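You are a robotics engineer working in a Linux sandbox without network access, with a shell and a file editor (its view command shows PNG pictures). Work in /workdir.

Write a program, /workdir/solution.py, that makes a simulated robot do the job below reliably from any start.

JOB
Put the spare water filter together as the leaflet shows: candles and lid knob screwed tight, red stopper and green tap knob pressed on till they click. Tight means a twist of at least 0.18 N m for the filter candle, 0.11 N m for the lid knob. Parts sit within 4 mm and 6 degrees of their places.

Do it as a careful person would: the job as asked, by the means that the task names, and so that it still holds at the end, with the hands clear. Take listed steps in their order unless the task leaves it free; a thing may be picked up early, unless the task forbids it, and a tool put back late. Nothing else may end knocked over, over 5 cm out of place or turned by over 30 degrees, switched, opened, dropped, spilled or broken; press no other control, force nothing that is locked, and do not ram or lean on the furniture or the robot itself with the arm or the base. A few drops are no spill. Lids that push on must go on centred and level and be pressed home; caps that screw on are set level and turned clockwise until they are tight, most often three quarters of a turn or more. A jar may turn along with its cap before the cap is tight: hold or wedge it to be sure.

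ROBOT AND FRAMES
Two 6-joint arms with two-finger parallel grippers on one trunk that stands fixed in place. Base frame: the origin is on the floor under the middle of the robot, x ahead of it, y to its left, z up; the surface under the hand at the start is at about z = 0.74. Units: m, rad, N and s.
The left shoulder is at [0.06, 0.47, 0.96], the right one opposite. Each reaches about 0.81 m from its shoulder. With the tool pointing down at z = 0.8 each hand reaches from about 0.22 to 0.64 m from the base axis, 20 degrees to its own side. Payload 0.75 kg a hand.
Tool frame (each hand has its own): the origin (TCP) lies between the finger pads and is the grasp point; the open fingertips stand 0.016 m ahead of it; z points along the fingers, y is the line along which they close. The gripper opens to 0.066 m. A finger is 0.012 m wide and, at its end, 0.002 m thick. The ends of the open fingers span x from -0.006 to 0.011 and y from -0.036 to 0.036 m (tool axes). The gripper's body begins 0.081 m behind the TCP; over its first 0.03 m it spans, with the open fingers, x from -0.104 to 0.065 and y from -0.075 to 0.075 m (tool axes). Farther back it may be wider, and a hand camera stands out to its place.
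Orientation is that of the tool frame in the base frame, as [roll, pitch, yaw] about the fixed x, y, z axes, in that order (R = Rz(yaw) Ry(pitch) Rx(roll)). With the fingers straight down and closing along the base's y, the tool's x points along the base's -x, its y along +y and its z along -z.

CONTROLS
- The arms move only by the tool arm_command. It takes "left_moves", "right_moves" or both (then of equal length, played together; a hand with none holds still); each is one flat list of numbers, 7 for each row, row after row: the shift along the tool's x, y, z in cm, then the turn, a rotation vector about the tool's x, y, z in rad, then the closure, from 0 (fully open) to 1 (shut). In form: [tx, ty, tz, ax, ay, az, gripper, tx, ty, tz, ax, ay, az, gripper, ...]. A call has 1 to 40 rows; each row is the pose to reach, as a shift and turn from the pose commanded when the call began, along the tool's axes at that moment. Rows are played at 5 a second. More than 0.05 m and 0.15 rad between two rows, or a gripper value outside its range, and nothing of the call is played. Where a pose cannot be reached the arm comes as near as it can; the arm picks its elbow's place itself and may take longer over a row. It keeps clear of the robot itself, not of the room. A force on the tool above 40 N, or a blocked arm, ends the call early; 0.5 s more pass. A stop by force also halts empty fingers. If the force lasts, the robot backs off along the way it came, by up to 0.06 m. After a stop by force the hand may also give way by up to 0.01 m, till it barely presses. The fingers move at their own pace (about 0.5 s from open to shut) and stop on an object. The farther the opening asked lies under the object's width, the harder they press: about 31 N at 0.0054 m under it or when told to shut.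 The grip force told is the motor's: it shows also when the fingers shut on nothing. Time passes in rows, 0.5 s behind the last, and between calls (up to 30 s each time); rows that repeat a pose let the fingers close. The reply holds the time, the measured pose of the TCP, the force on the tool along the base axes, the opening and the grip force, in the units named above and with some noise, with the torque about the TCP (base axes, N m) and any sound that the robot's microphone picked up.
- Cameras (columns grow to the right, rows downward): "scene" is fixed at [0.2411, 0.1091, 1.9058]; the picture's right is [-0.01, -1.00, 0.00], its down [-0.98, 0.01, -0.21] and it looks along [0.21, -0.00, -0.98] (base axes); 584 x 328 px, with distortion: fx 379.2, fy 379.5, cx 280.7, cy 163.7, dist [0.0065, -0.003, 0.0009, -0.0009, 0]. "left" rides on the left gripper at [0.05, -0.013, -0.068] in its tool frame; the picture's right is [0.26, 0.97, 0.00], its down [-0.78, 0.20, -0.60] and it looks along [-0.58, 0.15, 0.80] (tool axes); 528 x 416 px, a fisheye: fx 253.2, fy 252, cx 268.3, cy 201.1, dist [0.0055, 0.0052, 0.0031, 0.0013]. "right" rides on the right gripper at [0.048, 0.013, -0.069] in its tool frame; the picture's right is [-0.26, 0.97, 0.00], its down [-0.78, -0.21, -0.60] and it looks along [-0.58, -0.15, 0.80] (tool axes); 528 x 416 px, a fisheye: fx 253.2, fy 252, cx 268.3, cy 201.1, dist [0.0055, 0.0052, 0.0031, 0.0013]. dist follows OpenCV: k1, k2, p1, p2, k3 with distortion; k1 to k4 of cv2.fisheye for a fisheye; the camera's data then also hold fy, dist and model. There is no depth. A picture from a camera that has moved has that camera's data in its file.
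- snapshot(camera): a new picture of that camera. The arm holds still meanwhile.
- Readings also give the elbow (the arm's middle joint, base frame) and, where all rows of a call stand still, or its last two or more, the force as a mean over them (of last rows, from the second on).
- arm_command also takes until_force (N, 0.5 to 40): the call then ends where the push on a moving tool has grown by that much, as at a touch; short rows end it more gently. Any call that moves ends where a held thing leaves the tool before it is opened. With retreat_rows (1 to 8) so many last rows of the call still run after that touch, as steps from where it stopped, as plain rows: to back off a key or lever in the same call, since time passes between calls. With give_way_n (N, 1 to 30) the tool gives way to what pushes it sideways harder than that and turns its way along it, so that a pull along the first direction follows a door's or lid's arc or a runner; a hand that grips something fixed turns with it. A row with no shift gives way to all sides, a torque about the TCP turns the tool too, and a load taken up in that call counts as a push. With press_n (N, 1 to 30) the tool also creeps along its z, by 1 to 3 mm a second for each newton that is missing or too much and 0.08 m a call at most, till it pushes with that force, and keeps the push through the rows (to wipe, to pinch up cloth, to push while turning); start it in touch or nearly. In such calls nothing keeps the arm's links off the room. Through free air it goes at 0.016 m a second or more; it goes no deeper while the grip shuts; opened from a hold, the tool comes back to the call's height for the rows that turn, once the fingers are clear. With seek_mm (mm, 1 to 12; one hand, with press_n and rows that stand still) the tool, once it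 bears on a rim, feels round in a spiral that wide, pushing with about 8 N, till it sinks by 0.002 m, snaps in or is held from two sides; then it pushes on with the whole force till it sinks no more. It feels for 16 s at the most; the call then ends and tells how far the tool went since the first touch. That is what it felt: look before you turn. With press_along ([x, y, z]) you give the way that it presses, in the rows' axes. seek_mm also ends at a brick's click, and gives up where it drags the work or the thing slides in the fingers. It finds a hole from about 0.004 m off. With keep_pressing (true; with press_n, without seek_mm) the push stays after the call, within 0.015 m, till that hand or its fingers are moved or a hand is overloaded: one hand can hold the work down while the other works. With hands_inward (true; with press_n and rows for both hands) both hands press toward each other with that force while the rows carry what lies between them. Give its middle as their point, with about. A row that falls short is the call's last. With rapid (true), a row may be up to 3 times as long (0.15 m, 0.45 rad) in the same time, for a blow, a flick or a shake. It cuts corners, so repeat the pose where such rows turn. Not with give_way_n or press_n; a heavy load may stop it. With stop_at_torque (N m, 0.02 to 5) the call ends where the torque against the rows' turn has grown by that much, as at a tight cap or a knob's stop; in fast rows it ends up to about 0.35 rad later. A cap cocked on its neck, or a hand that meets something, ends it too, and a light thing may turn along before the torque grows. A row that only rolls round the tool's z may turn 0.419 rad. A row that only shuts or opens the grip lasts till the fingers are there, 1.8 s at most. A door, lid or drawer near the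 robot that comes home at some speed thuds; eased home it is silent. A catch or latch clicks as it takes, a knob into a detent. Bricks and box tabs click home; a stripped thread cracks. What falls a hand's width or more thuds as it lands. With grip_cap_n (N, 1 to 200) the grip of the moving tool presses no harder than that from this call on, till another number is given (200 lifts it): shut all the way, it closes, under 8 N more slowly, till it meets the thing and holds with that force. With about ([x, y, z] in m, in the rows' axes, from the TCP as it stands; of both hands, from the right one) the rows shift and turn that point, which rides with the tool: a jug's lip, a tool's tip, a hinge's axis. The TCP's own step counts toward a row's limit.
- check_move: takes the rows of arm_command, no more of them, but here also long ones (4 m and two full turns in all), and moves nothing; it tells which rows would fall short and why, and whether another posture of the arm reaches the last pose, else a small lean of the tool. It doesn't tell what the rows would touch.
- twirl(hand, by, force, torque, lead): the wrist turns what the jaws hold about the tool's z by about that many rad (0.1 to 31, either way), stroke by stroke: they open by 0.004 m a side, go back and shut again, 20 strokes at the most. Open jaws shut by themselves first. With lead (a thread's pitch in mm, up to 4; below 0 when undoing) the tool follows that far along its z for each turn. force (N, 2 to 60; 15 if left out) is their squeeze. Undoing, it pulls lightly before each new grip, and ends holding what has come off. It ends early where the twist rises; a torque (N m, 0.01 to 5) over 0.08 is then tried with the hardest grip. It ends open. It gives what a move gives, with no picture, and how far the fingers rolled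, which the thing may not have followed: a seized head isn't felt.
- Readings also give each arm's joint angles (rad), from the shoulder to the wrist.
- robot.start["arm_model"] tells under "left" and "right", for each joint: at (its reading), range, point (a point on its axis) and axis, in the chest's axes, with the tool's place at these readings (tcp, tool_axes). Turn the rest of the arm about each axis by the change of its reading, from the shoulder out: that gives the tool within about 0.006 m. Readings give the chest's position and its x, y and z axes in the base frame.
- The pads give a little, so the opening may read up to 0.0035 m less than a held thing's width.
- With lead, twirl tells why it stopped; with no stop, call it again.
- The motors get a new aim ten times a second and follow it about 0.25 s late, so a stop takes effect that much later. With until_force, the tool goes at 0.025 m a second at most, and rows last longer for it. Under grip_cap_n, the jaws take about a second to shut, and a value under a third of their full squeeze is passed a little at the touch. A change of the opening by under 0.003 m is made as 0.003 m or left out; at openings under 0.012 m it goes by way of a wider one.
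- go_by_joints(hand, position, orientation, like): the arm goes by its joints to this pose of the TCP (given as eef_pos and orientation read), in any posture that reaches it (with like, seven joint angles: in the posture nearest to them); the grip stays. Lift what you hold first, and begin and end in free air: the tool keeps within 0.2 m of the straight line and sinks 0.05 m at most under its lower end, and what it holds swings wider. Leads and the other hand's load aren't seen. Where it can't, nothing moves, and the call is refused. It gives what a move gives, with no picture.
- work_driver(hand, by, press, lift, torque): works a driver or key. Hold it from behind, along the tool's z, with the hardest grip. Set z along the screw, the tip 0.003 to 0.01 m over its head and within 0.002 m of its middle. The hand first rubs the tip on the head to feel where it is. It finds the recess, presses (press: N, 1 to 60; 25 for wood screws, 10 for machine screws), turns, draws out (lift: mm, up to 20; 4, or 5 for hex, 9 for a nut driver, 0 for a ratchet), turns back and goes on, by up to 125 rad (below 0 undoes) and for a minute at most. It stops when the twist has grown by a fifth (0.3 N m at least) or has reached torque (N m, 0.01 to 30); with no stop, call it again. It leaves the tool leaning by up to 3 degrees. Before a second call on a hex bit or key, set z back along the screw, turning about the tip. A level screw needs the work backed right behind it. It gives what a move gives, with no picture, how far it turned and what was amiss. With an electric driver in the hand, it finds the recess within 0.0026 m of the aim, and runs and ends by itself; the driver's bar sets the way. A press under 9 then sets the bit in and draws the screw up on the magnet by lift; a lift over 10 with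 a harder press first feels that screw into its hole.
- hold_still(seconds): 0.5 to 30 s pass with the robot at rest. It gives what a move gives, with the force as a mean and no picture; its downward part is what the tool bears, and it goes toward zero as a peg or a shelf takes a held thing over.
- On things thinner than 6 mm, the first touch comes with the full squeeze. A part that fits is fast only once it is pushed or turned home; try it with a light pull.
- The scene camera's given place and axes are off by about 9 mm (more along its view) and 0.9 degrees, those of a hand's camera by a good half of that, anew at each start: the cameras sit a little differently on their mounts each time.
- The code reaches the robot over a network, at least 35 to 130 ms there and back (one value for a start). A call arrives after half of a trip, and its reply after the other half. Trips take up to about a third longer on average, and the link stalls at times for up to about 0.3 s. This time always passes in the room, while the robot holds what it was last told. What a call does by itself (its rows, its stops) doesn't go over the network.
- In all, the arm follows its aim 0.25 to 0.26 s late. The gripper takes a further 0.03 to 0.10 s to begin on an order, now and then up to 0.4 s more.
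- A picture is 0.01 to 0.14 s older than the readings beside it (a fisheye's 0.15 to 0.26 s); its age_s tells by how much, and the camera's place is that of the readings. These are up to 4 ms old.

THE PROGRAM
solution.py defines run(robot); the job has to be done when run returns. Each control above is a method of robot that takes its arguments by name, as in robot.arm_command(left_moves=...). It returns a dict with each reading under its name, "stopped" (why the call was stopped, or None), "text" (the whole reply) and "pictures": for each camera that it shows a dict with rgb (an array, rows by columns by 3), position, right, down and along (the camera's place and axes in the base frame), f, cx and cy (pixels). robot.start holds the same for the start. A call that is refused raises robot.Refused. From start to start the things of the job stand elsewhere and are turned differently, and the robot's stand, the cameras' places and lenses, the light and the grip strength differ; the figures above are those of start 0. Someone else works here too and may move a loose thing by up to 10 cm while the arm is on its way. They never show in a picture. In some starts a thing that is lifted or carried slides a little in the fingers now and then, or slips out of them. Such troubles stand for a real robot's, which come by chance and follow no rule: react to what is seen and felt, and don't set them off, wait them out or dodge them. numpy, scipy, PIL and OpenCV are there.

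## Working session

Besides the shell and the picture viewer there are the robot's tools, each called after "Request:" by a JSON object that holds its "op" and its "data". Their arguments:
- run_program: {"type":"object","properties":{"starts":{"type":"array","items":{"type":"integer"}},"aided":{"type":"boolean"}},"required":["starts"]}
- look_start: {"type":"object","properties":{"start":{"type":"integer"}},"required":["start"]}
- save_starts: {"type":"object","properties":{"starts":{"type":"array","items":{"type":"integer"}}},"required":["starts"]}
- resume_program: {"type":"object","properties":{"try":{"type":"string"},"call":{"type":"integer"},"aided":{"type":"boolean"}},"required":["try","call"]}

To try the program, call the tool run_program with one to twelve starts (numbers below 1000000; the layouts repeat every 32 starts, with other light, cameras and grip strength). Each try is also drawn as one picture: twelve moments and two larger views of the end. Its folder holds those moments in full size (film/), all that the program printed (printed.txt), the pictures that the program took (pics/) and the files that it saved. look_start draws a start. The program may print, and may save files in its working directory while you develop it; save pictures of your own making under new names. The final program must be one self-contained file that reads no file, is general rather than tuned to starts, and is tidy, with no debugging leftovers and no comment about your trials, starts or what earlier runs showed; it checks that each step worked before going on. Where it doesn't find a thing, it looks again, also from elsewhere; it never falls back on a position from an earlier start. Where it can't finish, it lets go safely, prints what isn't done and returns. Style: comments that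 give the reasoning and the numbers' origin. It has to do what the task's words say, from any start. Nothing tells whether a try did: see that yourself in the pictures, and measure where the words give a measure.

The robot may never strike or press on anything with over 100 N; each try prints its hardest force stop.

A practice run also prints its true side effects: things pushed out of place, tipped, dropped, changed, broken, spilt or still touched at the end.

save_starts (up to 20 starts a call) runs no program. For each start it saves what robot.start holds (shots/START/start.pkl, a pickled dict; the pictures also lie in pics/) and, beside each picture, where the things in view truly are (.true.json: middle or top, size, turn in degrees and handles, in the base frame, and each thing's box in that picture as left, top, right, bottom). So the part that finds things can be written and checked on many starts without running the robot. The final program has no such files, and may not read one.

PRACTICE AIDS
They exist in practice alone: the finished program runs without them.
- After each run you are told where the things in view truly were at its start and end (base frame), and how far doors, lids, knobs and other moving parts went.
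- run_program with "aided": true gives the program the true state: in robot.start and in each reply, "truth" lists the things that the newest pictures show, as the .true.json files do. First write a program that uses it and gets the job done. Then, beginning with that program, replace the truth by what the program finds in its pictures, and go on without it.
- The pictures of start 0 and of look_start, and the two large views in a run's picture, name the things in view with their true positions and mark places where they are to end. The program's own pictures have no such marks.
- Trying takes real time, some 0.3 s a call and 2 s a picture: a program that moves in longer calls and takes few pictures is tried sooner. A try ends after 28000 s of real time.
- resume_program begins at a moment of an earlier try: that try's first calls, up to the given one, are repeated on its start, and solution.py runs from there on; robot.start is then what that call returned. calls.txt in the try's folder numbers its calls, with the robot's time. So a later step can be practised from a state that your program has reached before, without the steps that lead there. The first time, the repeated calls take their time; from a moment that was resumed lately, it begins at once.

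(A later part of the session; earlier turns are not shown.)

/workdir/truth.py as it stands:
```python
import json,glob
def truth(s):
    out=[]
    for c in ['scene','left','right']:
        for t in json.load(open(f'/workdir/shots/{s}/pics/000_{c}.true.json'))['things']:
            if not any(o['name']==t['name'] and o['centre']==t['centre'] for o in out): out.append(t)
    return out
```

View /workdir/v/a.png

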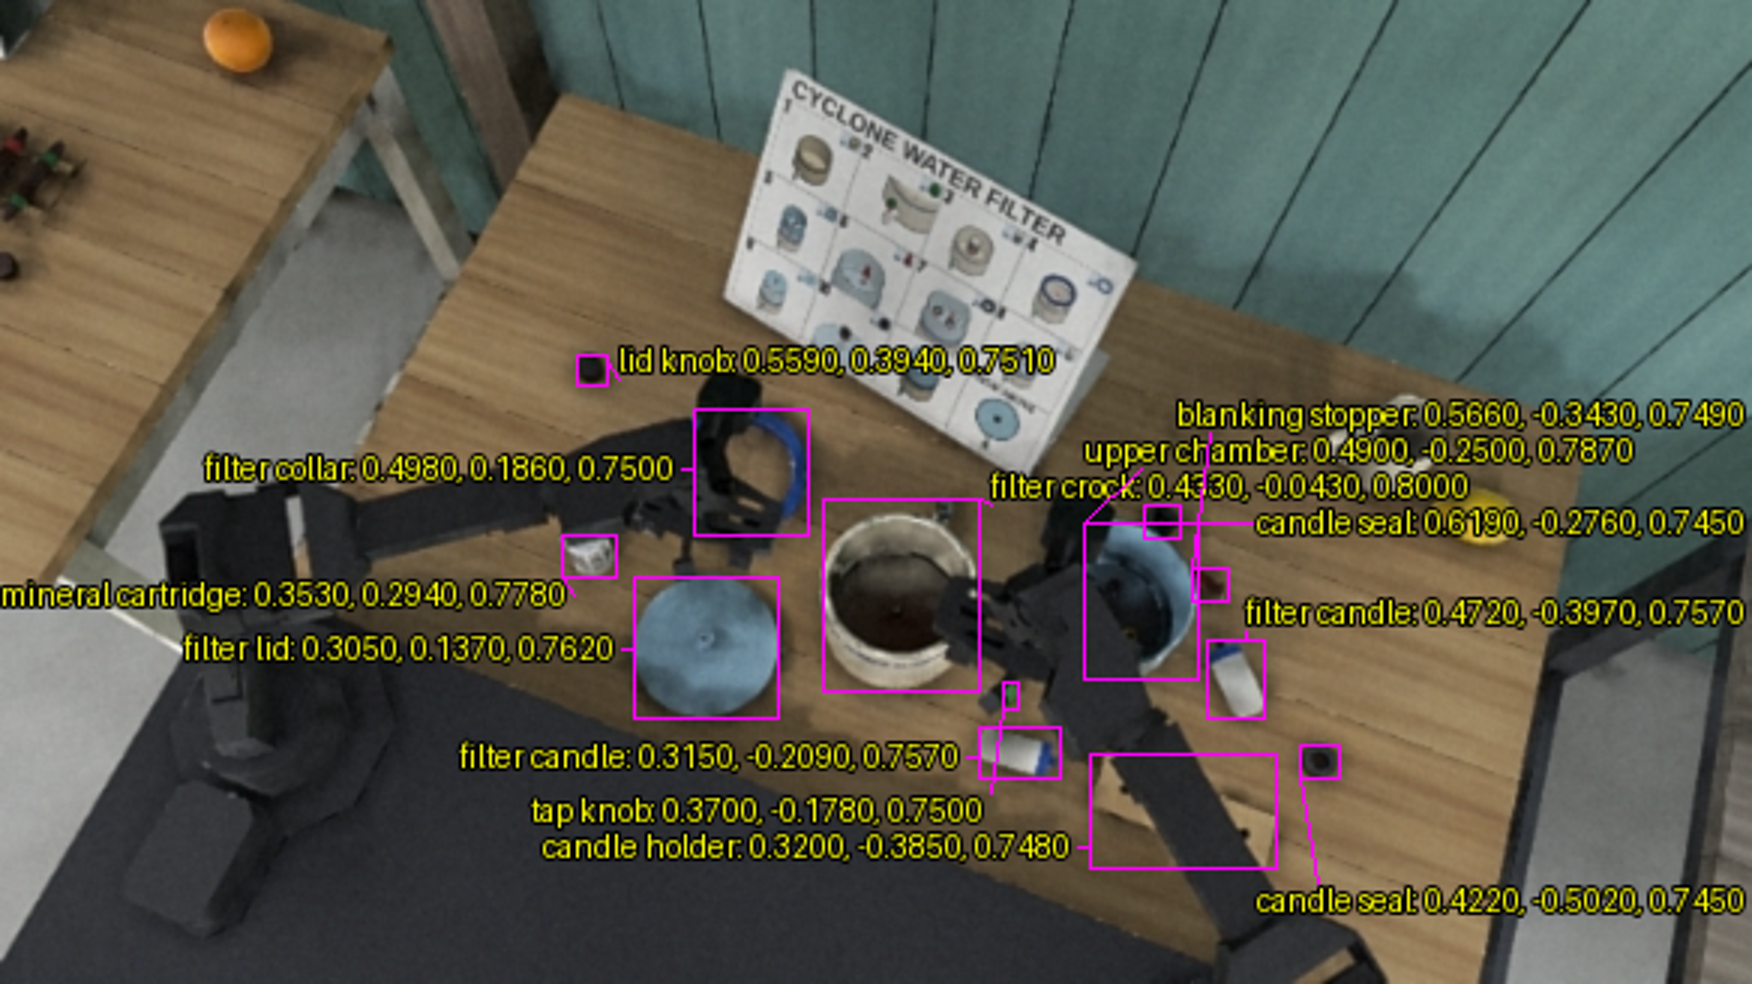

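```bash
cd /workdir; mkdir -p exp; cat > exp/lib0.py <<'E'
import numpy as np, cv2, pickle, time, os
from scipy.spatial.transform import Rotation as Rot
np.set_printoptions(precision=4,suppress=True,linewidth=160)
def pose(p,R):
    T=np.eye(4); T[:3,:3]=R; T[:3,3]=p; return T
def rv(v): return Rot.from_rotvec(v).as_matrix()
def tool_pose(r,h): return pose(r[h+'_eef_pos'],Rot.from_euler('xyz',r[h+'_orientation']).as_matrix())
def cam_pose(p): 
    R=np.stack([p['right'],p['down'],p['along']],1); u,_,vt=np.linalg.svd(R); return pose(p['position'],u@vt)
DOWN=np.diag([-1.,1,-1])
def down(yaw=0,tilt=0):
    return rv([0,0,yaw])@rv([0,-tilt,0])@DOWN
class B:
    def __init__(s,robot):
        s.robot=robot; s.r=robot.start; s.cmd={h:tool_pose(s.r,h) for h in ('left','right')}; s.g={'left':0.,'right':0.}; s.log=[]
        s.X={h:np.linalg.inv(s.cmd[h])@cam_pose(s.r['pictures'][h]) for h in s.cmd} if 'left' in s.r['pictures'] and 'right' in s.r['pictures'] else {}
        s.log.append(('start',s.r))
    def T(s,h): return tool_pose(s.r,h)
    def move(s,h,T,g=None,step=0.04,astep=0.14,hold=0,**kw):
        D=np.linalg.inv(s.cmd[h])@T; t=D[:3,3]; a=Rot.from_matrix(D[:3,:3]).as_rotvec()
        n=max(1,int(np.ceil(max(np.linalg.norm(t)/step,np.linalg.norm(a)/astep))))
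        if g is not None: s.g[h]=g
        rows=[]
        for i in list(range(1,n+1))+[n]*hold: rows+=list(t*100*i/n)+list(a*i/n)+[s.g[h]]
        s.r=s.robot.arm_command(**{h+'_moves':[float(x) for x in rows]},**kw); s.cmd[h]=T.copy()
        s.log.append(('move',h,T.copy(),s.r))
        if s.r['stopped']: print('STOP',s.r['stopped'])
        return s.r
    def joints(s,h,T,**kw):
        s.r=s.robot.go_by_joints(hand=h,position=[float(x) for x in T[:3,3]],orientation=[float(x) for x in Rot.from_matrix(T[:3,:3]).as_euler('xyz')],**kw); s.cmd[h]=T.copy()
        s.log.append(('joints',h,T.copy(),s.r)); return s.r
    def snap(s,c):
        r=s.robot.snapshot(camera=c); s.log.append(('snap',c,r)); return r
    def save(s): pickle.dump(s.log,open('log.pkl','wb'))
    def truth(s,name): return [t for t in s.robot.start['truth'] if t['name']==name]
E
cat > exp/e1.py <<'E'
def run(robot):
    b=B(robot)
    print(os.getcwd(), os.listdir('.'), os.path.exists('/workdir/truth.py'))
    print(dir(robot))
    print(type(robot.start['truth']), str(robot.start['truth'])[:300])
    c=np.array([0.71,0.20,0.873]); up=np.array([0.45,0,0.89]); n=np.array([-0.89,0,0.45])
    first=True
    for dv,dy in [(0.04,0.12),(0.04,0.0),(0.04,-0.12),(-0.06,-0.1),(-0.06,0.0),(-0.06,0.12)]:
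        P=c+up*dv+np.array([0,dy,0])
        R=down(0,np.radians(25))@b.X['left'][:3,:3]
        C=pose(P-R[:,2]*0.21,R)
        T=C@np.linalg.inv(b.X['left'])
        T[2,3]=max(T[2,3],0.89)
        r=b.move('left',T,hold=1)
        if first: print(r.keys(), r['pictures'].keys()); print(r['text'])
        print(T[:3,3],b.T('left')[:3,3])
        r=b.snap('left')
        if first: print(r.keys()); print(r['text'])
        first=False
    b.save()
E
cat exp/lib0.py exp/e1.py > solution.py
```

```text
(no output)
```

Request:
{"op": "run_program", "data": {"starts": [8], "aided": true}}

```text
start 8: the program ran to its end; ended at 10 s after 12 calls; force stops 0; side effects: none; picture: runs/004_start8/film.png
truly, at the start (base frame, m): filter crock middle [0.509, -0.121, 0.8], turned -94.0 degrees; mineral cartridge middle [0.535, 0.242, 0.778], turned -12.0 degrees; filter collar middle [0.503, 0.108, 0.75], turned -90.0 degrees; upper chamber middle [0.526, -0.309, 0.787], turned 3.0 degrees; filter lid middle [0.32, 0.092, 0.762], turned 87.0 degrees; candle seal middle [0.53, -0.534, 0.745], turned 127.0 degrees; candle seal middle [0.537, -0.438, 0.745], turned -96.0 degrees; tap knob middle [0.357, -0.072, 0.75], turned -53.0 degrees; blanking stopper middle [0.263, -0.562, 0.749], turned 63.0 degrees; lid knob middle [0.425, 0.329, 0.751], turned -36.0 degrees; filter candle middle [0.407, -0.45, 0.757], turned 154.0 degrees; filter candle middle [0.347, -0.257, 0.757], turned 69.0 degrees; candle holder middle [0.32, -0.435, 0.748], turned -90.0 degrees; water filter leaflet middle [0.709, 0.201, 0.873], turned -87.0 degrees; mug middle [0.77, -0.52, 0.787], turned 110.0 degrees
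truly, at the end (base frame, m): filter crock middle [0.509, -0.121, 0.8], turned -94.0 degrees; mineral cartridge middle [0.535, 0.242, 0.778], turned -12.0 degrees; filter collar middle [0.503, 0.108, 0.75], turned -90.0 degrees; upper chamber middle [0.526, -0.309, 0.787], turned 3.0 degrees; filter lid middle [0.32, 0.092, 0.762], turned 87.0 degrees; candle seal middle [0.53, -0.534, 0.745], turned 127.0 degrees; candle seal middle [0.537, -0.438, 0.745], turned -96.0 degrees; tap knob middle [0.357, -0.072, 0.75], turned -53.0 degrees; blanking stopper middle [0.263, -0.562, 0.749], turned 63.0 degrees; lid knob middle [0.425, 0.329, 0.751], turned -36.0 degrees; filter candle middle [0.407, -0.45, 0.757], turned 154.0 degrees; filter candle middle [0.347, -0.257, 0.757], turned 69.0 degrees; water filter leaflet middle [0.709, 0.201, 0.873], turned -87.0 degrees; candle holder middle [0.32, -0.435, 0.748], turned -90.0 degrees; mug middle [0.77, -0.52, 0.787], turned 110.0 degrees
/workdir/runs/004_start8 ['.link', 'solution.py', 'printed.txt', 'pics'] True
['Refused', '__class__', '__delattr__', '__dict__', '__dir__', '__doc__', '__eq__', '__firstlineno__', '__format__', '__ge__', '__getattr__', '__getattribute__', '__getstate__', '__gt__', '__hash__', '__init__', '__init_subclass__', '__le__', '__lt__', '__module__', '__ne__', '__new__', '__reduce__', '__reduce_ex__', '__repr__', '__setattr__', '__sizeof__', '__static_attributes__', '__str__', '__subclasshook__', '__weakref__', '_answer', '_n', 'start']
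<class 'list'> [{'name': 'filter crock', 'centre': [0.509, -0.121, 0.8], 'size': [0.156, 0.208, 0.12], 'yaw': -94.0, 'tilt': 0, 'foot_top_z': [0.74, 0.86]}, {'name': 'mineral cartridge', 'centre': [0.535, 0.242, 0.778], 'size': [0.044, 0.044, 0.076], 'yaw': -12.0, 'tilt': 0, 'foot_top_z': [0.74, 0.816]}, {'name': 
dict_keys(['stopped', 'text', 'time', 'left_eef_pos', 'left_orientation', 'left_wrist_force', 'left_torque', 'left_grip_width', 'left_finger_force', 'left_joint angles', 'left_elbow', 'right_eef_pos', 'right_orientation', 'right_wrist_force', 'right_torque', 'right_grip_width', 'right_finger_force', 'right_joint angles', 'right_elbow', "left joints allow a turn about the tool's z of", 'chest position', 'chest axes', 'truth', 'pictures']) dict_keys([])
time: 2.8
left_eef_pos: [0.6179, 0.3018, 0.9653]
left_orientation: [-3.131, 0.424, -3.135]
left_wrist_force: [-3.8, 2.2, -0.4]
left_torque: [0.0, 0.04, 0.02]
left_grip_width: 0.066
left_finger_force: 0.0
left_joint angles: [0.337, 0.546, 0.0, 1.152, -0.148, 1.045, 0.389]
left_elbow: [0.255, 0.4019, 1.1861]
right_eef_pos: [0.455, -0.3361, 1.0072]
right_orientation: [-3.138, -0.016, 3.141]
right_wrist_force: [0.4, 0.6, 0.7]
right_torque: [-0.03, -0.03, 0.02]
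right_grip_width: 0.066
right_finger_force: 0.1
right_joint angles: [0.326, 0.215, 0.0, 1.468, 0.002, 1.475, 0.325]
right_elbow: [0.1761, -0.4311, 1.2402]
left joints allow a turn about the tool's z of: [3.316, -2.618]
chest position: [0.0, 0.0, 0.96]
chest axes: [[1.0, 0.0, 0.0], [0.0, 1.0, 0.0], [0.0, 0.0, 1.0]]
[0.6197 0.3001 0.9667] [0.6179 0.3018 0.9653]
dict_keys(['stopped', 'text', 'taken', 'truth', 'pictures'])
taken
[0.6197 0.1801 0.9667] [0.6174 0.1784 0.9672]
[0.6197 0.0601 0.9667] [0.6177 0.1429 0.9653]
[0.5747 0.0801 0.89  ] [0.5721 0.1663 0.8768]
[0.5747 0.1801 0.89  ] [0.5731 0.2661 0.878 ]
[0.5747 0.3001 0.89  ] [0.573  0.3843 0.8786]
```

```bash
cd /workdir; ls runs/004_start8 runs/004_start8/pics; cat runs/004_start8/calls.txt | cut -c1-200 | head -5; cat > mont.py <<'E'
import sys
from PIL import Image, ImageDraw
def mont(files,out,cols=3,scale=1.0,rot=180,crop=None):
    ims=[]
    for f in files:
        im=Image.open(f).convert('RGB')
        if crop: im=im.crop(crop)
        if rot and 'scene' not in f: im=im.rotate(rot)
        im=im.resize((int(im.width*scale),int(im.height*scale)),Image.BICUBIC)
        ImageDraw.Draw(im).text((3,3),f.split('/')[-1],fill=(255,255,0))
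        ims.append(im)
    w=max(i.width for i in ims);h=max(i.height for i in ims)
    W=Image.new('RGB',(w*min(cols,len(ims)),h*((len(ims)+cols-1)//cols)))
    for k,im in enumerate(ims): W.paste(im,(w*(k%cols),h*(k//cols)))
    W.save(out)
if __name__=='__main__':
    import argparse
    a=argparse.ArgumentParser(); a.add_argument('f',nargs='+'); a.add_argument('-o',default='v/a.png'); a.add_argument('-c',type=int,default=3); a.add_argument('-s',type=float,default=1); a.add_argument('-r',type=int,default=180); a.add_argument('-x',type=int,nargs=4)
    a=a.parse_args(); mont(a.f,a.o,a.c,a.s,a.r,a.x)
E
python3 mont.py $(ls runs/004_start8/pics/*left.png | tail -6)
```

```text
runs/004_start8:
calls.txt
film
film.png
log.pkl
pics
printed.txt
solution.py

runs/004_start8/pics:
000_left.json
000_left.png
000_right.json
000_right.png
000_scene.json
000_scene.png
002_left.json
002_left.png
004_left.json
004_left.png
007_left.json
007_left.png
009_left.json
009_left.png
011_left.json
011_left.png
013_left.json
013_left.png
1 2.8 s arm_command
2 2.8 s snapshot
3 4.4 s arm_command
4 4.5 s snapshot
5 5.6 s arm_command
```

View /workdir/v/a.png

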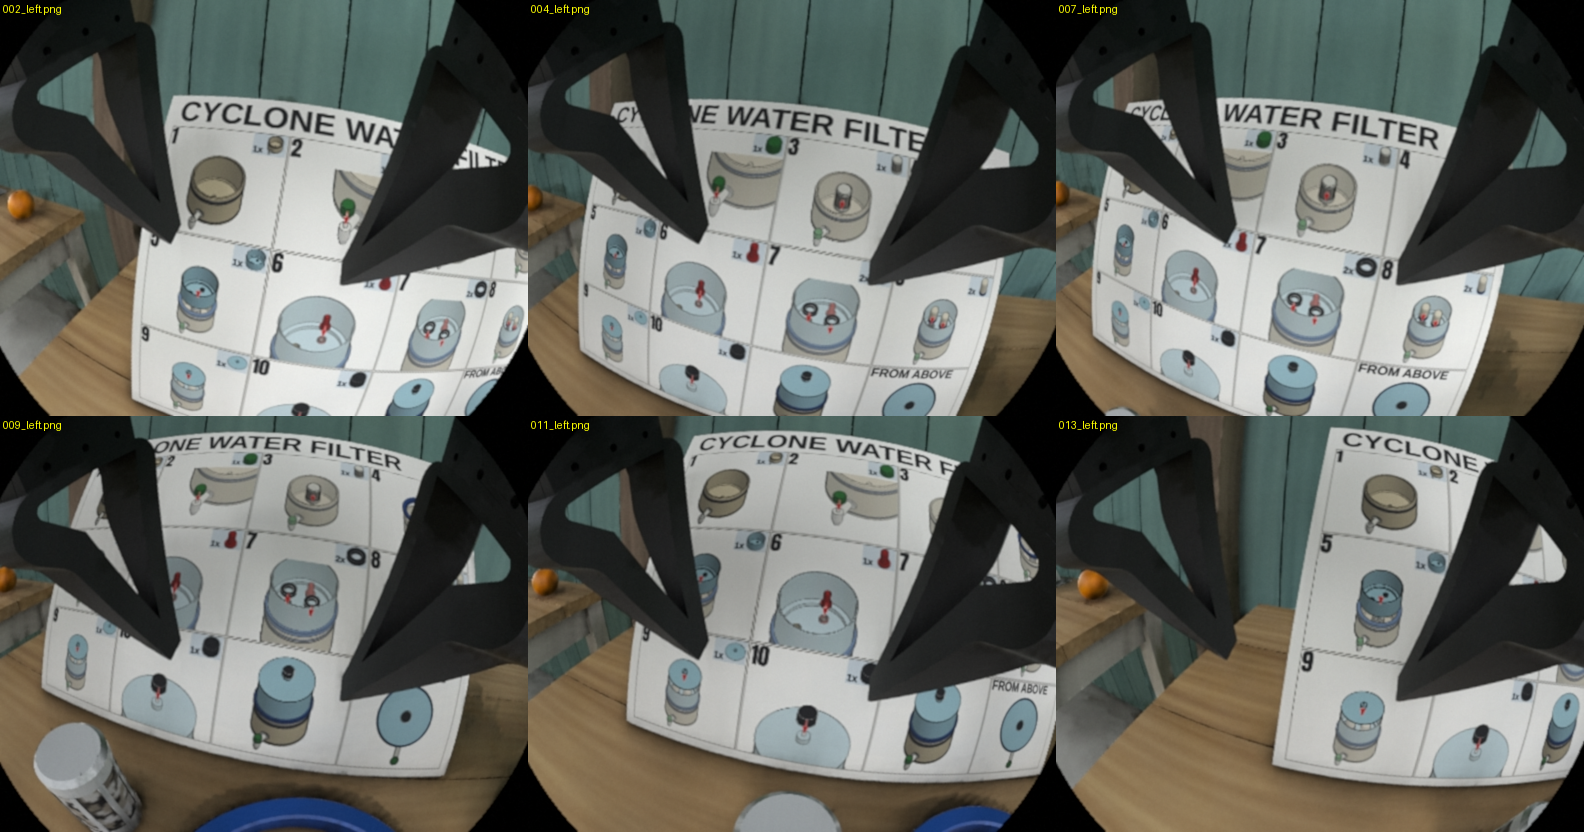

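```bash
cd /workdir; python3 -c "
from PIL import Image
def c(n,x,y,r=65):
    im=Image.open(f'runs/004_start8/pics/{n:03d}_left.png').rotate(180)
    return im.crop((x-r,y-r,x+r,y+r)).resize((400,400),Image.LANCZOS)
L=[c(4,205,180),c(7,275,190),c(2,205,290),c(2,320,320),c(4,300,310),c(7,380,320),c(13,330,190),c(13,430,330)]
W=Image.new('RGB',(1600,800))
for k,i in enumerate(L): W.paste(i,(400*(k%4),400*(k//4)))
W.save('v/a.png')
"
```

```text
(no output)
```

View /workdir/v/a.png

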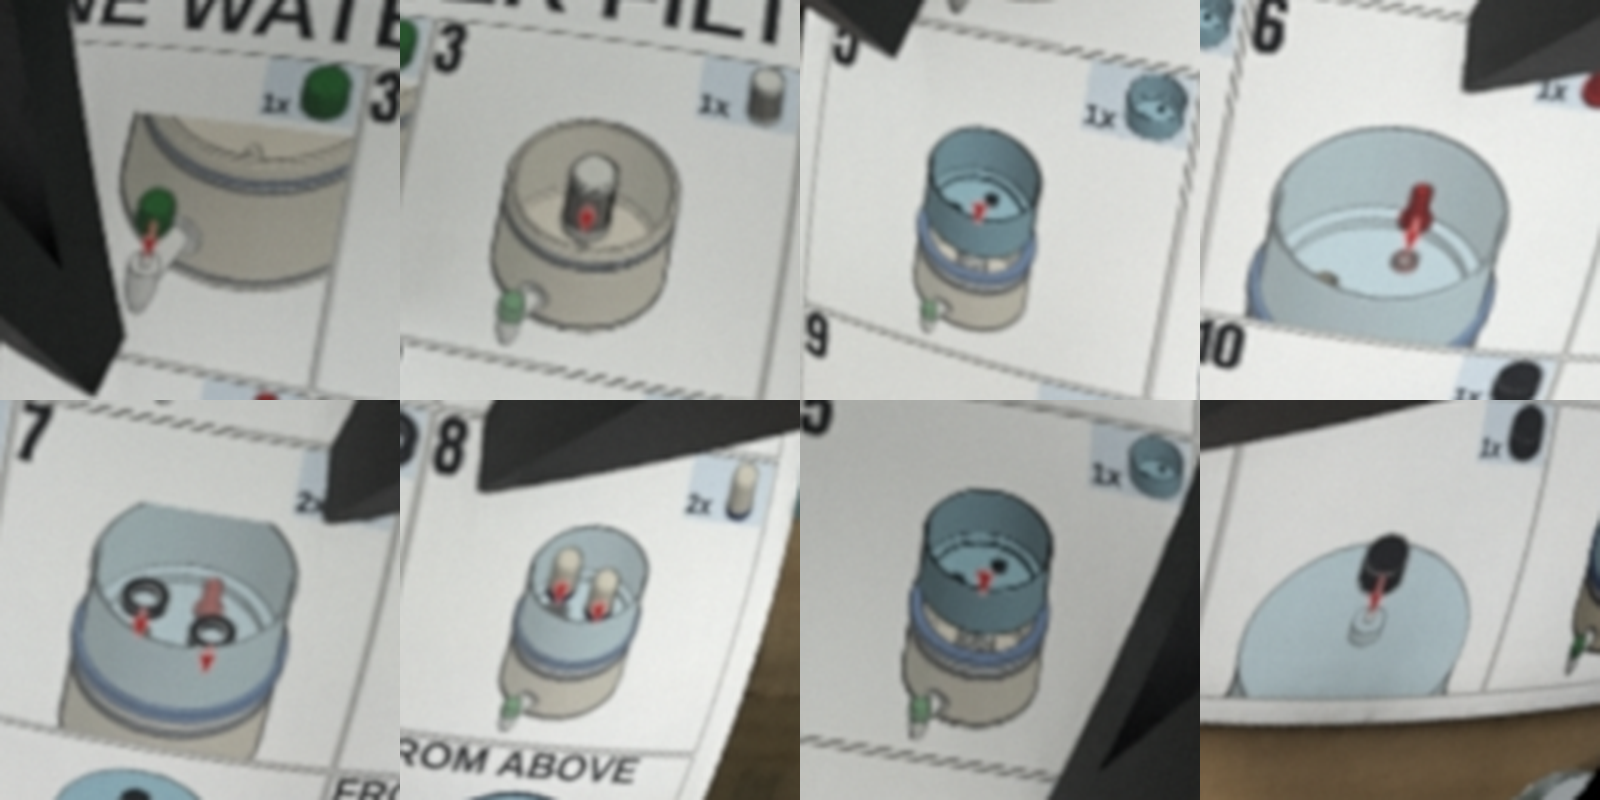

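```bash
cd /workdir; cat >> exp/lib0.py <<'E'
L1,L2,L3,OFF=0.3059,0.3,0.1997,0.1974
SH={'left':np.array([0.06,0.47,0.96]),'right':np.array([0.06,-0.47,0.96])}
SG={'left':-1,'right':1}
LIM=np.array([[-3.054,3.054],[-1.815,1.2217],[0.035,3.106],[-3.054,3.054],[-1.8326,2.199],[-3.054,3.054]])
def Rx(a): return rv([a,0,0])
def Ry(a): return rv([0,a,0])
def Rz(a): return rv([0,0,a])
def fk(h,q):
    s=SG[h]; A=Rz(s*q[0]); e=SH[h]+A@Ry(q[1]+OFF)@[0,0,L1]; F=A@Ry(q[1]+q[2]); w=e+F@[0,0,L2]
    R=F@Rz(s*q[3])@Ry(q[4])@Rz(s*q[5]); return pose(w+R[:,2]*L3,R)
def ik(h,T):
    s=SG[h]; w=T[:3,3]-T[:3,2]*L3-SH[h]; d=np.linalg.norm(w)
    if d>L1+L2-1e-4: return None
    a=np.arctan2(w[1],w[0]); el=np.arctan2(np.hypot(w[0],w[1]),w[2])
    u=el-np.arccos((L1*L1+d*d-L2*L2)/(2*L1*d)); f=el+np.arccos((L2*L2+d*d-L1*L1)/(2*L2*d))
    M=(Rz(a)@Ry(f)).T@T[:3,:3]; e=Rot.from_matrix(M).as_euler('ZYZ')
    q=np.array([s*a,u-OFF,f-u+OFF,s*e[0],e[1],s*e[2]])
    if (q<LIM[:,0]).any() or (q>LIM[:,1]).any(): return None
    return q
def q6(r,h): return np.delete(np.array(r[h+'_joint angles']),2)
E
python3 -c "
exec(open('exp/lib0.py').read())
L=pickle.load(open('runs/004_start8/log.pkl','rb'))
for e in L:
    if e[0]=='snap': continue
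    r=e[-1]
    for h in ('left','right'):
        q=q6(r,h);T=tool_pose(r,h);D=np.linalg.inv(T)@fk(h,q)
        print(h,q,ik(h,T),D[:3,3],Rot.from_matrix(D[:3,:3]).as_rotvec())
" | head -8
cat > exp/e2.py <<'E'
def run(robot):
    b=B(robot); tr=robot.start['truth']
    def view(h,P,dyaw,tilt,pt):
        P=np.array(P); az=np.arctan2(*(P-SH[h])[1::-1])+np.radians(dyaw)
        R=down(az,np.radians(tilt)); T=pose(P-R@pt,R)
        if ik(h,T) is None: print('no',P,dyaw,tilt); return
        U=b.cmd[h].copy(); 
        V=T.copy(); V[2,3]=max(V[2,3],0.93)
        if np.linalg.norm(T[:2,3]-U[:2,3])>0.05:
            U[2,3]=max(U[2,3],0.93); b.move(h,U)
            if ik(h,V) is not None: b.move(h,V)
        b.move(h,T,hold=2); b.snap(h); print(len(b.log)-1,h,P,dyaw,tilt,b.T(h)[:3,3]-T[:3,3])
    c=lambda n,i=0: np.array(b.truth(n)[i]['centre'])
    view('left',c('filter lid')+[0,0,0.01],0,0,[-0.01,0,0.06])
    view('left',c('filter lid')+[0,0,0.0],0,35,[0.0,0,0.09])
    view('left',c('lid knob'),0,0,[-0.01,0,0.04])
    view('left',c('lid knob'),0,35,[0.0,0,0.06])
    view('left',c('mineral cartridge'),0,35,[0.0,0,0.08])
    view('left',c('filter collar'),0,0,[0.0,0,0.07])
    view('left',c('filter collar'),0,35,[0.0,0,0.10])
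    b.move('left',pose([0.35,0.35,1.0],down(0)))
    view('right',c('candle seal',0),0,0,[-0.01,0,0.04])
    view('right',c('candle seal',0),0,35,[0,0,0.06])
    view('right',c('blanking stopper'),0,0,[-0.01,0,0.04])
    view('right',c('blanking stopper'),80,0,[-0.01,0,0.04])
    view('right',c('filter candle',0),60,0,[-0.01,0,0.05])
    view('right',c('filter candle',1),0,0,[-0.01,0,0.05])
    view('right',c('filter candle',1),-30,35,[0,0,0.07])
    view('right',c('candle holder'),0,0,[-0.01,0,0.06])
    view('right',c('tap knob'),0,0,[-0.01,0,0.04])
    view('right',c('tap knob'),0,35,[0,0,0.06])
    view('right',c('upper chamber'),0,0,[0.03,0,0.10])
    view('right',c('upper chamber'),0,-15,[0.0,0,0.11])
    view('right',c('upper chamber'),0,40,[0.0,0,0.13])
    view('right',c('filter crock')+[0.026,0,0],0,10,[0.04,0,0.12])
    view('right',c('filter crock')+[-0.09,0,-0.01],0,10,[0.0,0,0.08])
    view('right',c('filter crock')+[-0.09,0,-0.01],0,40,[0.0,0,0.09])
    b.save()
E
cat exp/lib0.py exp/e2.py > solution.py
```

```text
left [0.96  0.536 1.068 0.002 1.555 0.953] [0.9608 0.5345 1.0692 0.0003 1.5547 0.9561] [-0.0002 -0.0002  0.0004] [0.0005 0.0017 0.0023]
right [0.326 0.215 1.466 0.002 1.477 0.325] [0.3262 0.2126 1.47   0.0011 1.4734 0.3245] [-0.0003  0.0002 -0.0002] [-0.0002  0.0022  0.0008]
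left [ 0.337  0.546  1.152 -0.148  1.045  0.389] [ 0.3369  0.5438  1.1552 -0.1494  1.0423  0.3905] [ 0.     -0.0003  0.0004] [0.0005 0.002  0.0007]
right [0.326 0.215 1.468 0.002 1.475 0.325] [0.326  0.2136 1.4693 0.0017 1.475  0.3264] [-0.0003  0.0002  0.0002] [-0.0002  0.0002 -0.0014]
left [ 0.548  0.801  0.695 -0.22   1.278  0.567] [ 0.5479  0.7987  0.6967 -0.2186  1.2766  0.5669] [0.0002 0.0002 0.0008] [-0.0021  0.001   0.0004]
right [0.326 0.215 1.468 0.002 1.475 0.325] [0.3258 0.2135 1.4694 0.0017 1.475  0.3262] [-0.0003  0.0003  0.0002] [-0.0002  0.0002 -0.0014]
left [ 0.6    1.04   0.239 -0.229  1.503  0.571] [ 0.6004  1.0245  0.2675 -0.2289  1.4887  0.575 ] [0.0001 0.0002 0.0009] [-0.0013  0.0012  0.0007]
right [0.326 0.215 1.468 0.002 1.475 0.325] [0.3258 0.2135 1.4697 0.0017 1.4747 0.3262] [-0.0003  0.0003  0.0001] [-0.0002  0.0002 -0.0014]
```

Request:
{"op": "run_program", "data": {"starts": [8], "aided": true}}

```text
start 8: the program ran to its end; ended at 83 s after 71 calls; force stops 0; side effects: none; picture: runs/005_start8/film.png
truly, at the start (base frame, m): filter crock middle [0.509, -0.121, 0.8], turned -94.0 degrees; mineral cartridge middle [0.535, 0.242, 0.778], turned -12.0 degrees; filter collar middle [0.503, 0.108, 0.75], turned -90.0 degrees; upper chamber middle [0.526, -0.309, 0.787], turned 3.0 degrees; filter lid middle [0.32, 0.092, 0.762], turned 87.0 degrees; candle seal middle [0.53, -0.534, 0.745], turned 127.0 degrees; candle seal middle [0.537, -0.438, 0.745], turned -96.0 degrees; tap knob middle [0.357, -0.072, 0.75], turned -53.0 degrees; blanking stopper middle [0.263, -0.562, 0.749], turned 63.0 degrees; lid knob middle [0.425, 0.329, 0.751], turned -36.0 degrees; filter candle middle [0.407, -0.45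, 0.757], turned 154.0 degrees; filter candle middle [0.347, -0.257, 0.757], turned 69.0 degrees; candle holder middle [0.32, -0.435, 0.748], turned -90.0 degrees; water filter leaflet middle [0.709, 0.201, 0.873], turned -87.0 degrees; mug middle [0.77, -0.52, 0.787], turned 110.0 degrees
truly, at the end (base frame, m): filter crock middle [0.509, -0.121, 0.8], turned -94.0 degrees; mineral cartridge middle [0.535, 0.242, 0.778], turned -12.0 degrees; filter collar middle [0.503, 0.108, 0.75], turned -90.0 degrees; upper chamber middle [0.526, -0.309, 0.787], turned 3.0 degrees; filter lid middle [0.32, 0.092, 0.762], turned 87.0 degrees; candle seal middle [0.53, -0.534, 0.745], turned 127.0 degrees; candle seal middle [0.537, -0.438, 0.745], turned -96.0 degrees; tap knob middle [0.357, -0.072, 0.75], turned -53.0 degrees; blanking stopper middle [0.263, -0.562, 0.749], turned 63.0 degrees; lid knob middle [0.425, 0.329, 0.751], turned -36.0 degrees; filter candle middle [0.407, -0.45, 0.757], turned 154.0 degrees; filter candle middle [0.347, -0.257, 0.757], turned 69.0 degrees; candle holder middle [0.32, -0.435, 0.748], turned -90.0 degrees; water filter leaflet middle [0.709, 0.201, 0.873], turned -87.0 degrees
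4 left [0.32  0.092 0.772] 0 0 [ 0.0026 -0.0016  0.0066]
6 left [0.32  0.092 0.762] 0 35 [-0.0003 -0.001  -0.003 ]
10 left [0.425 0.329 0.751] 0 0 [ 0.0031 -0.003   0.0048]
no [0.425 0.329 0.751] 0 35
14 left [0.535 0.242 0.778] 0 35 [ 0.0024 -0.0013  0.0054]
18 left [0.503 0.108 0.75 ] 0 0 [ 0.0008 -0.0015  0.0057]
22 left [0.503 0.108 0.75 ] 0 35 [ 0.0021 -0.0018  0.0061]
27 right [ 0.53  -0.534  0.745] 0 0 [ 0.0025 -0.      0.005 ]
no [ 0.53  -0.534  0.745] 0 35
31 right [ 0.263 -0.562  0.749] 0 0 [0.0052 0.0012 0.0023]
33 right [ 0.263 -0.562  0.749] 80 0 [0.0006 0.0043 0.0003]
37 right [ 0.407 -0.45   0.757] 60 0 [0.0047 0.0013 0.0048]
41 right [ 0.347 -0.257  0.757] 0 0 [0.004  0.0016 0.0043]
43 right [ 0.347 -0.257  0.757] -30 35 [0.0049 0.0013 0.0017]
47 right [ 0.32  -0.435  0.748] 0 0 [0.0046 0.0009 0.0049]
51 right [ 0.357 -0.072  0.75 ] 0 0 [0.0021 0.0018 0.0042]
no [ 0.357 -0.072  0.75 ] 0 35
55 right [ 0.526 -0.309  0.787] 0 0 [ 0.0022 -0.0022  0.0057]
57 right [ 0.526 -0.309  0.787] 0 -15 [ 0.0008 -0.0013  0.0012]
61 right [ 0.526 -0.309  0.787] 0 40 [0.002  0.0008 0.0052]
65 right [ 0.535 -0.121  0.8  ] 0 10 [ 0.0026 -0.0003  0.0019]
69 right [ 0.419 -0.121  0.79 ] 0 10 [0.0034 0.0009 0.0052]
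71 right [ 0.419 -0.121  0.79 ] 0 40 [ 0.0034 -0.0016 -0.0042]
```

```bash
cd /workdir; F=($(ls runs/005_start8/pics/*.png | grep -v 000_)); echo ${#F[@]}; python3 mont.py ${F[@]:0:9} -o v/a.png;  python3 mont.py ${F[@]:9:11} -o v/b.png
```

```text
20
```

View /workdir/v/a.png

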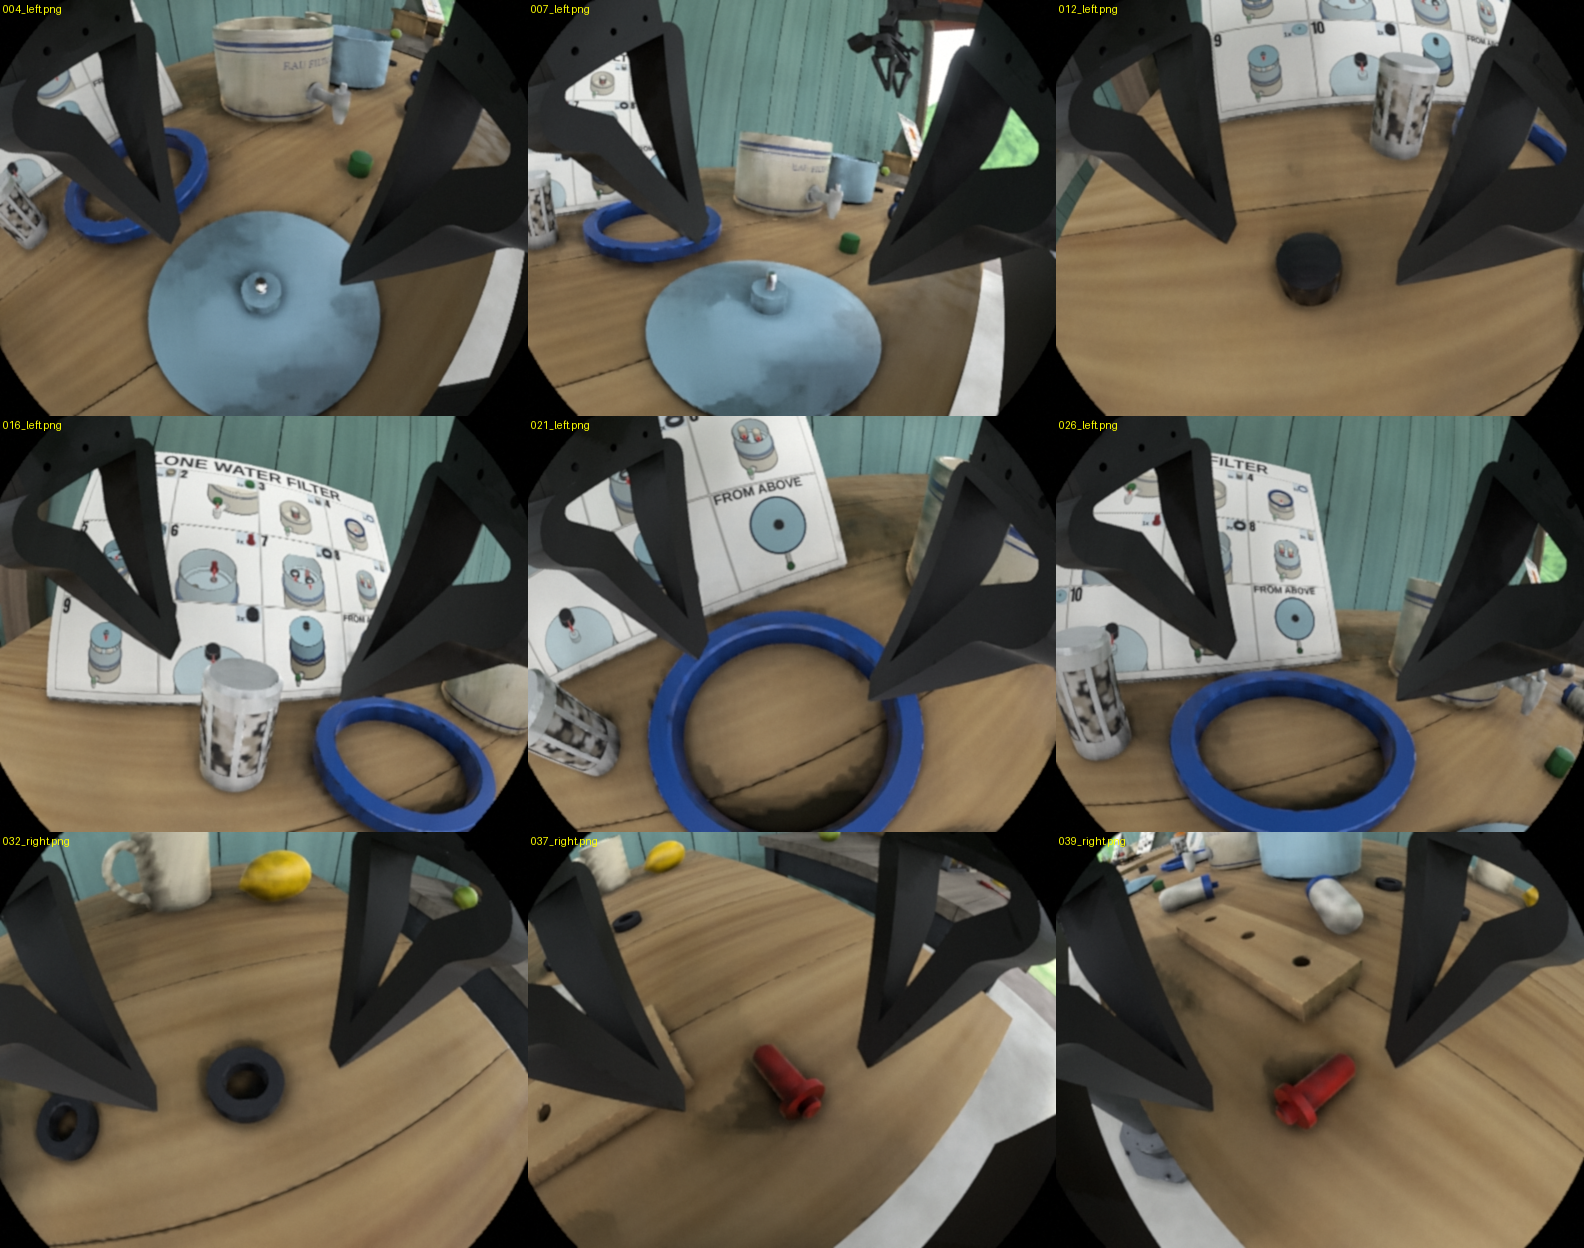

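View /workdir/v/b.png

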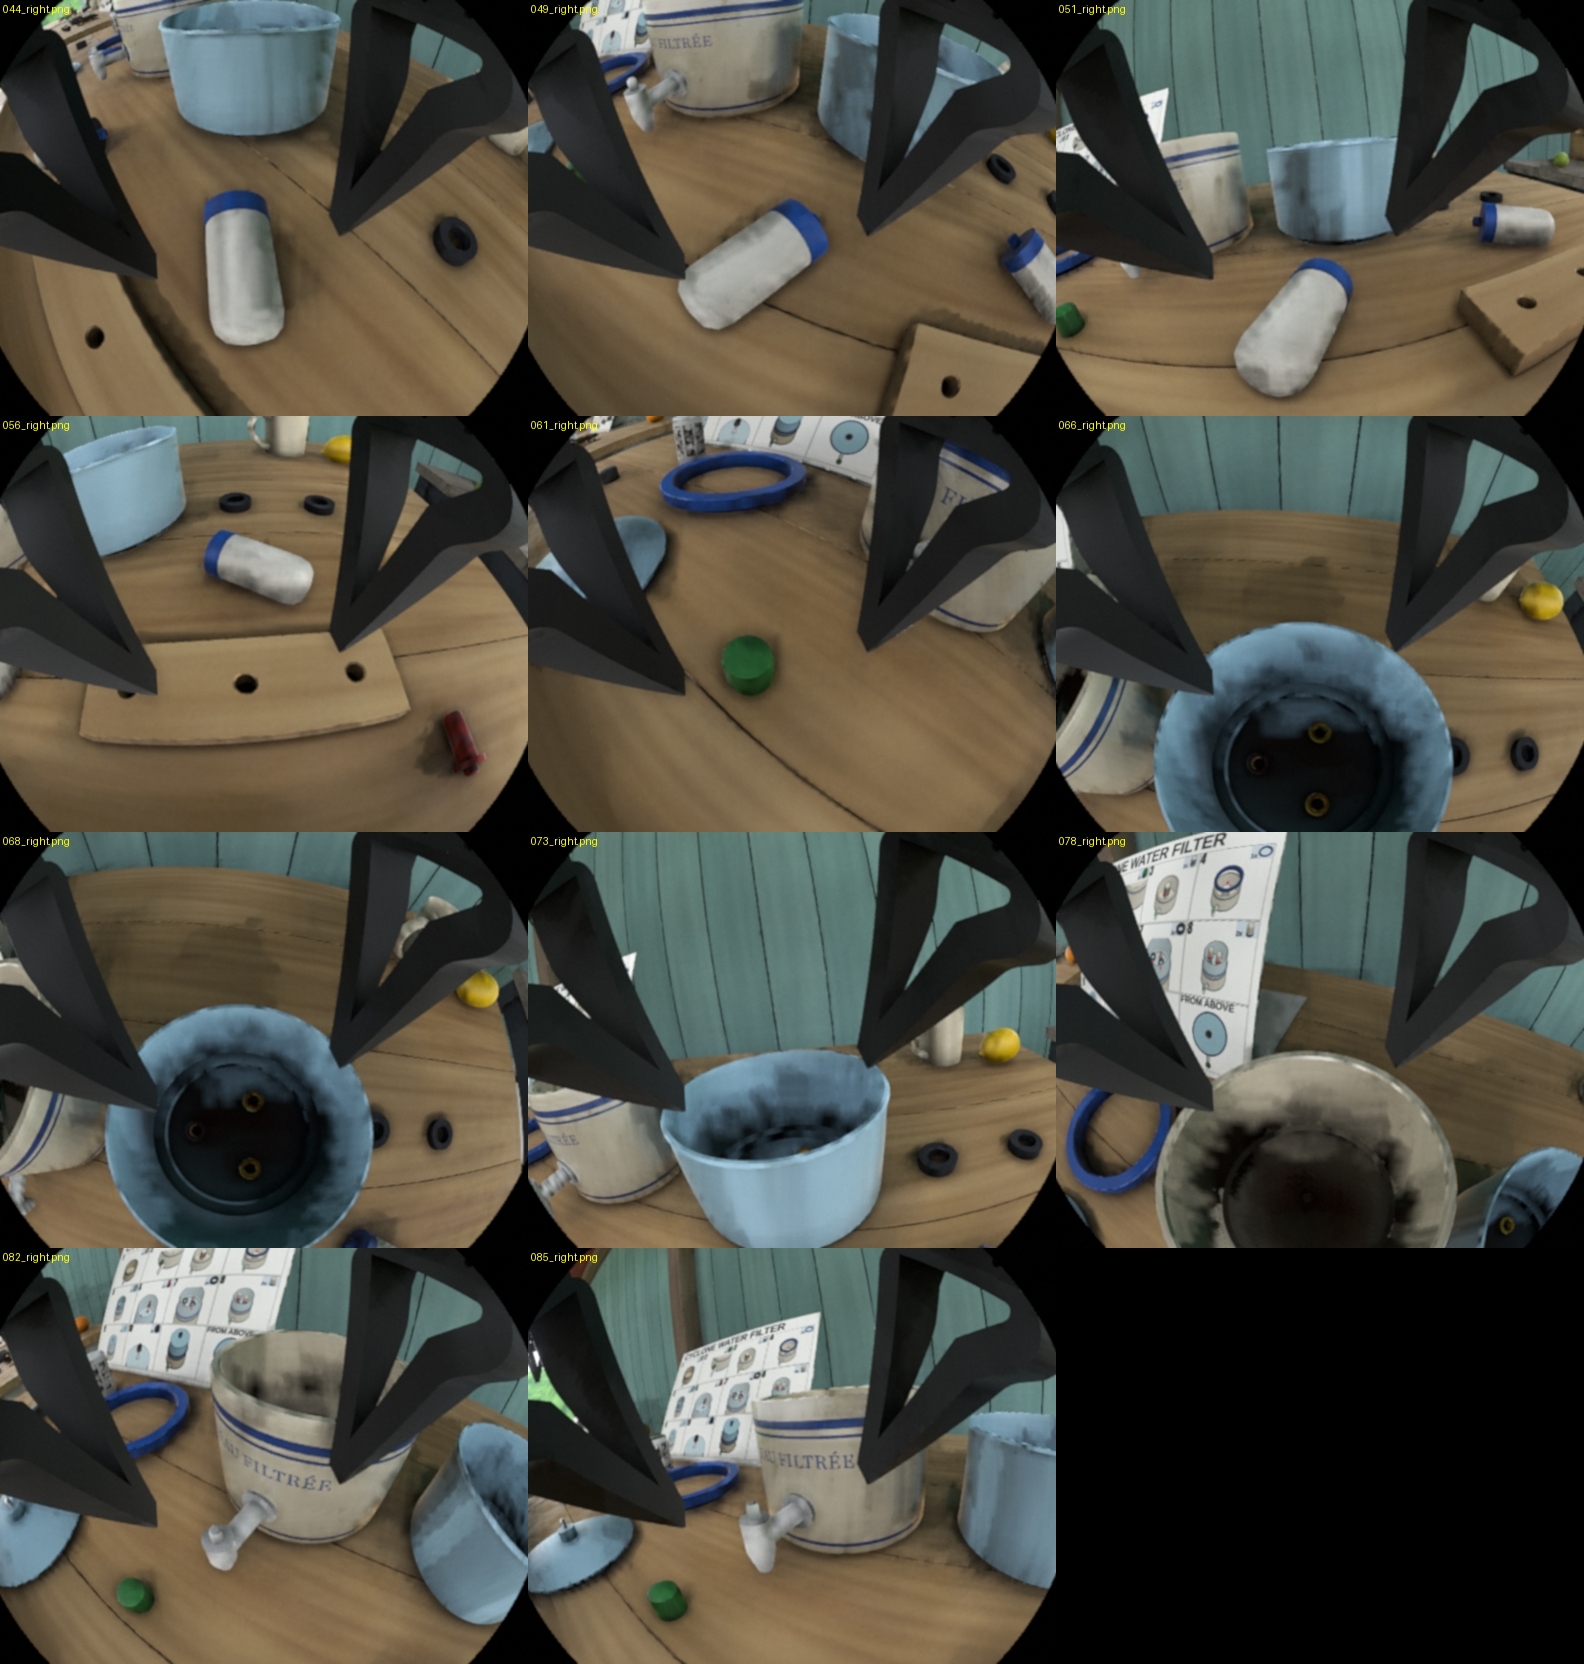

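```bash
cd /workdir; cat > crops.py <<'E'
from PIL import Image
import numpy as np
def c(f,x,y,r=50,g=1.0,S=400):
    im=Image.open(f).convert('RGB').rotate(180).crop((x-r,y-r,x+r,y+r))
    if g!=1: im=Image.fromarray((255*(np.asarray(im)/255.)**g).astype(np.uint8))
    return im.resize((S,S),Image.BICUBIC)
def sheet(L,cols=4,out='v/a.png'):
    S=L[0].width
    W=Image.new('RGB',(S*cols,S*((len(L)+cols-1)//cols)))
    for k,i in enumerate(L): W.paste(i,(S*(k%cols),S*(k//cols)))
    W.save(out)
E
python3 -c "
from crops import *
p='runs/005_start8/pics/'
sheet([c(p+'085_right.png',245,285),c(p+'082_right.png',235,283),c(p+'068_right.png',235,305,90,0.45),c(p+'078_right.png',255,340,90,0.45),
c(p+'039_right.png',258,258),c(p+'049_right.png',480,265),c(p+'007_left.png',243,295,35),c(p+'012_left.png',252,268,45,0.6)])
"
```

```text
(no output)
```

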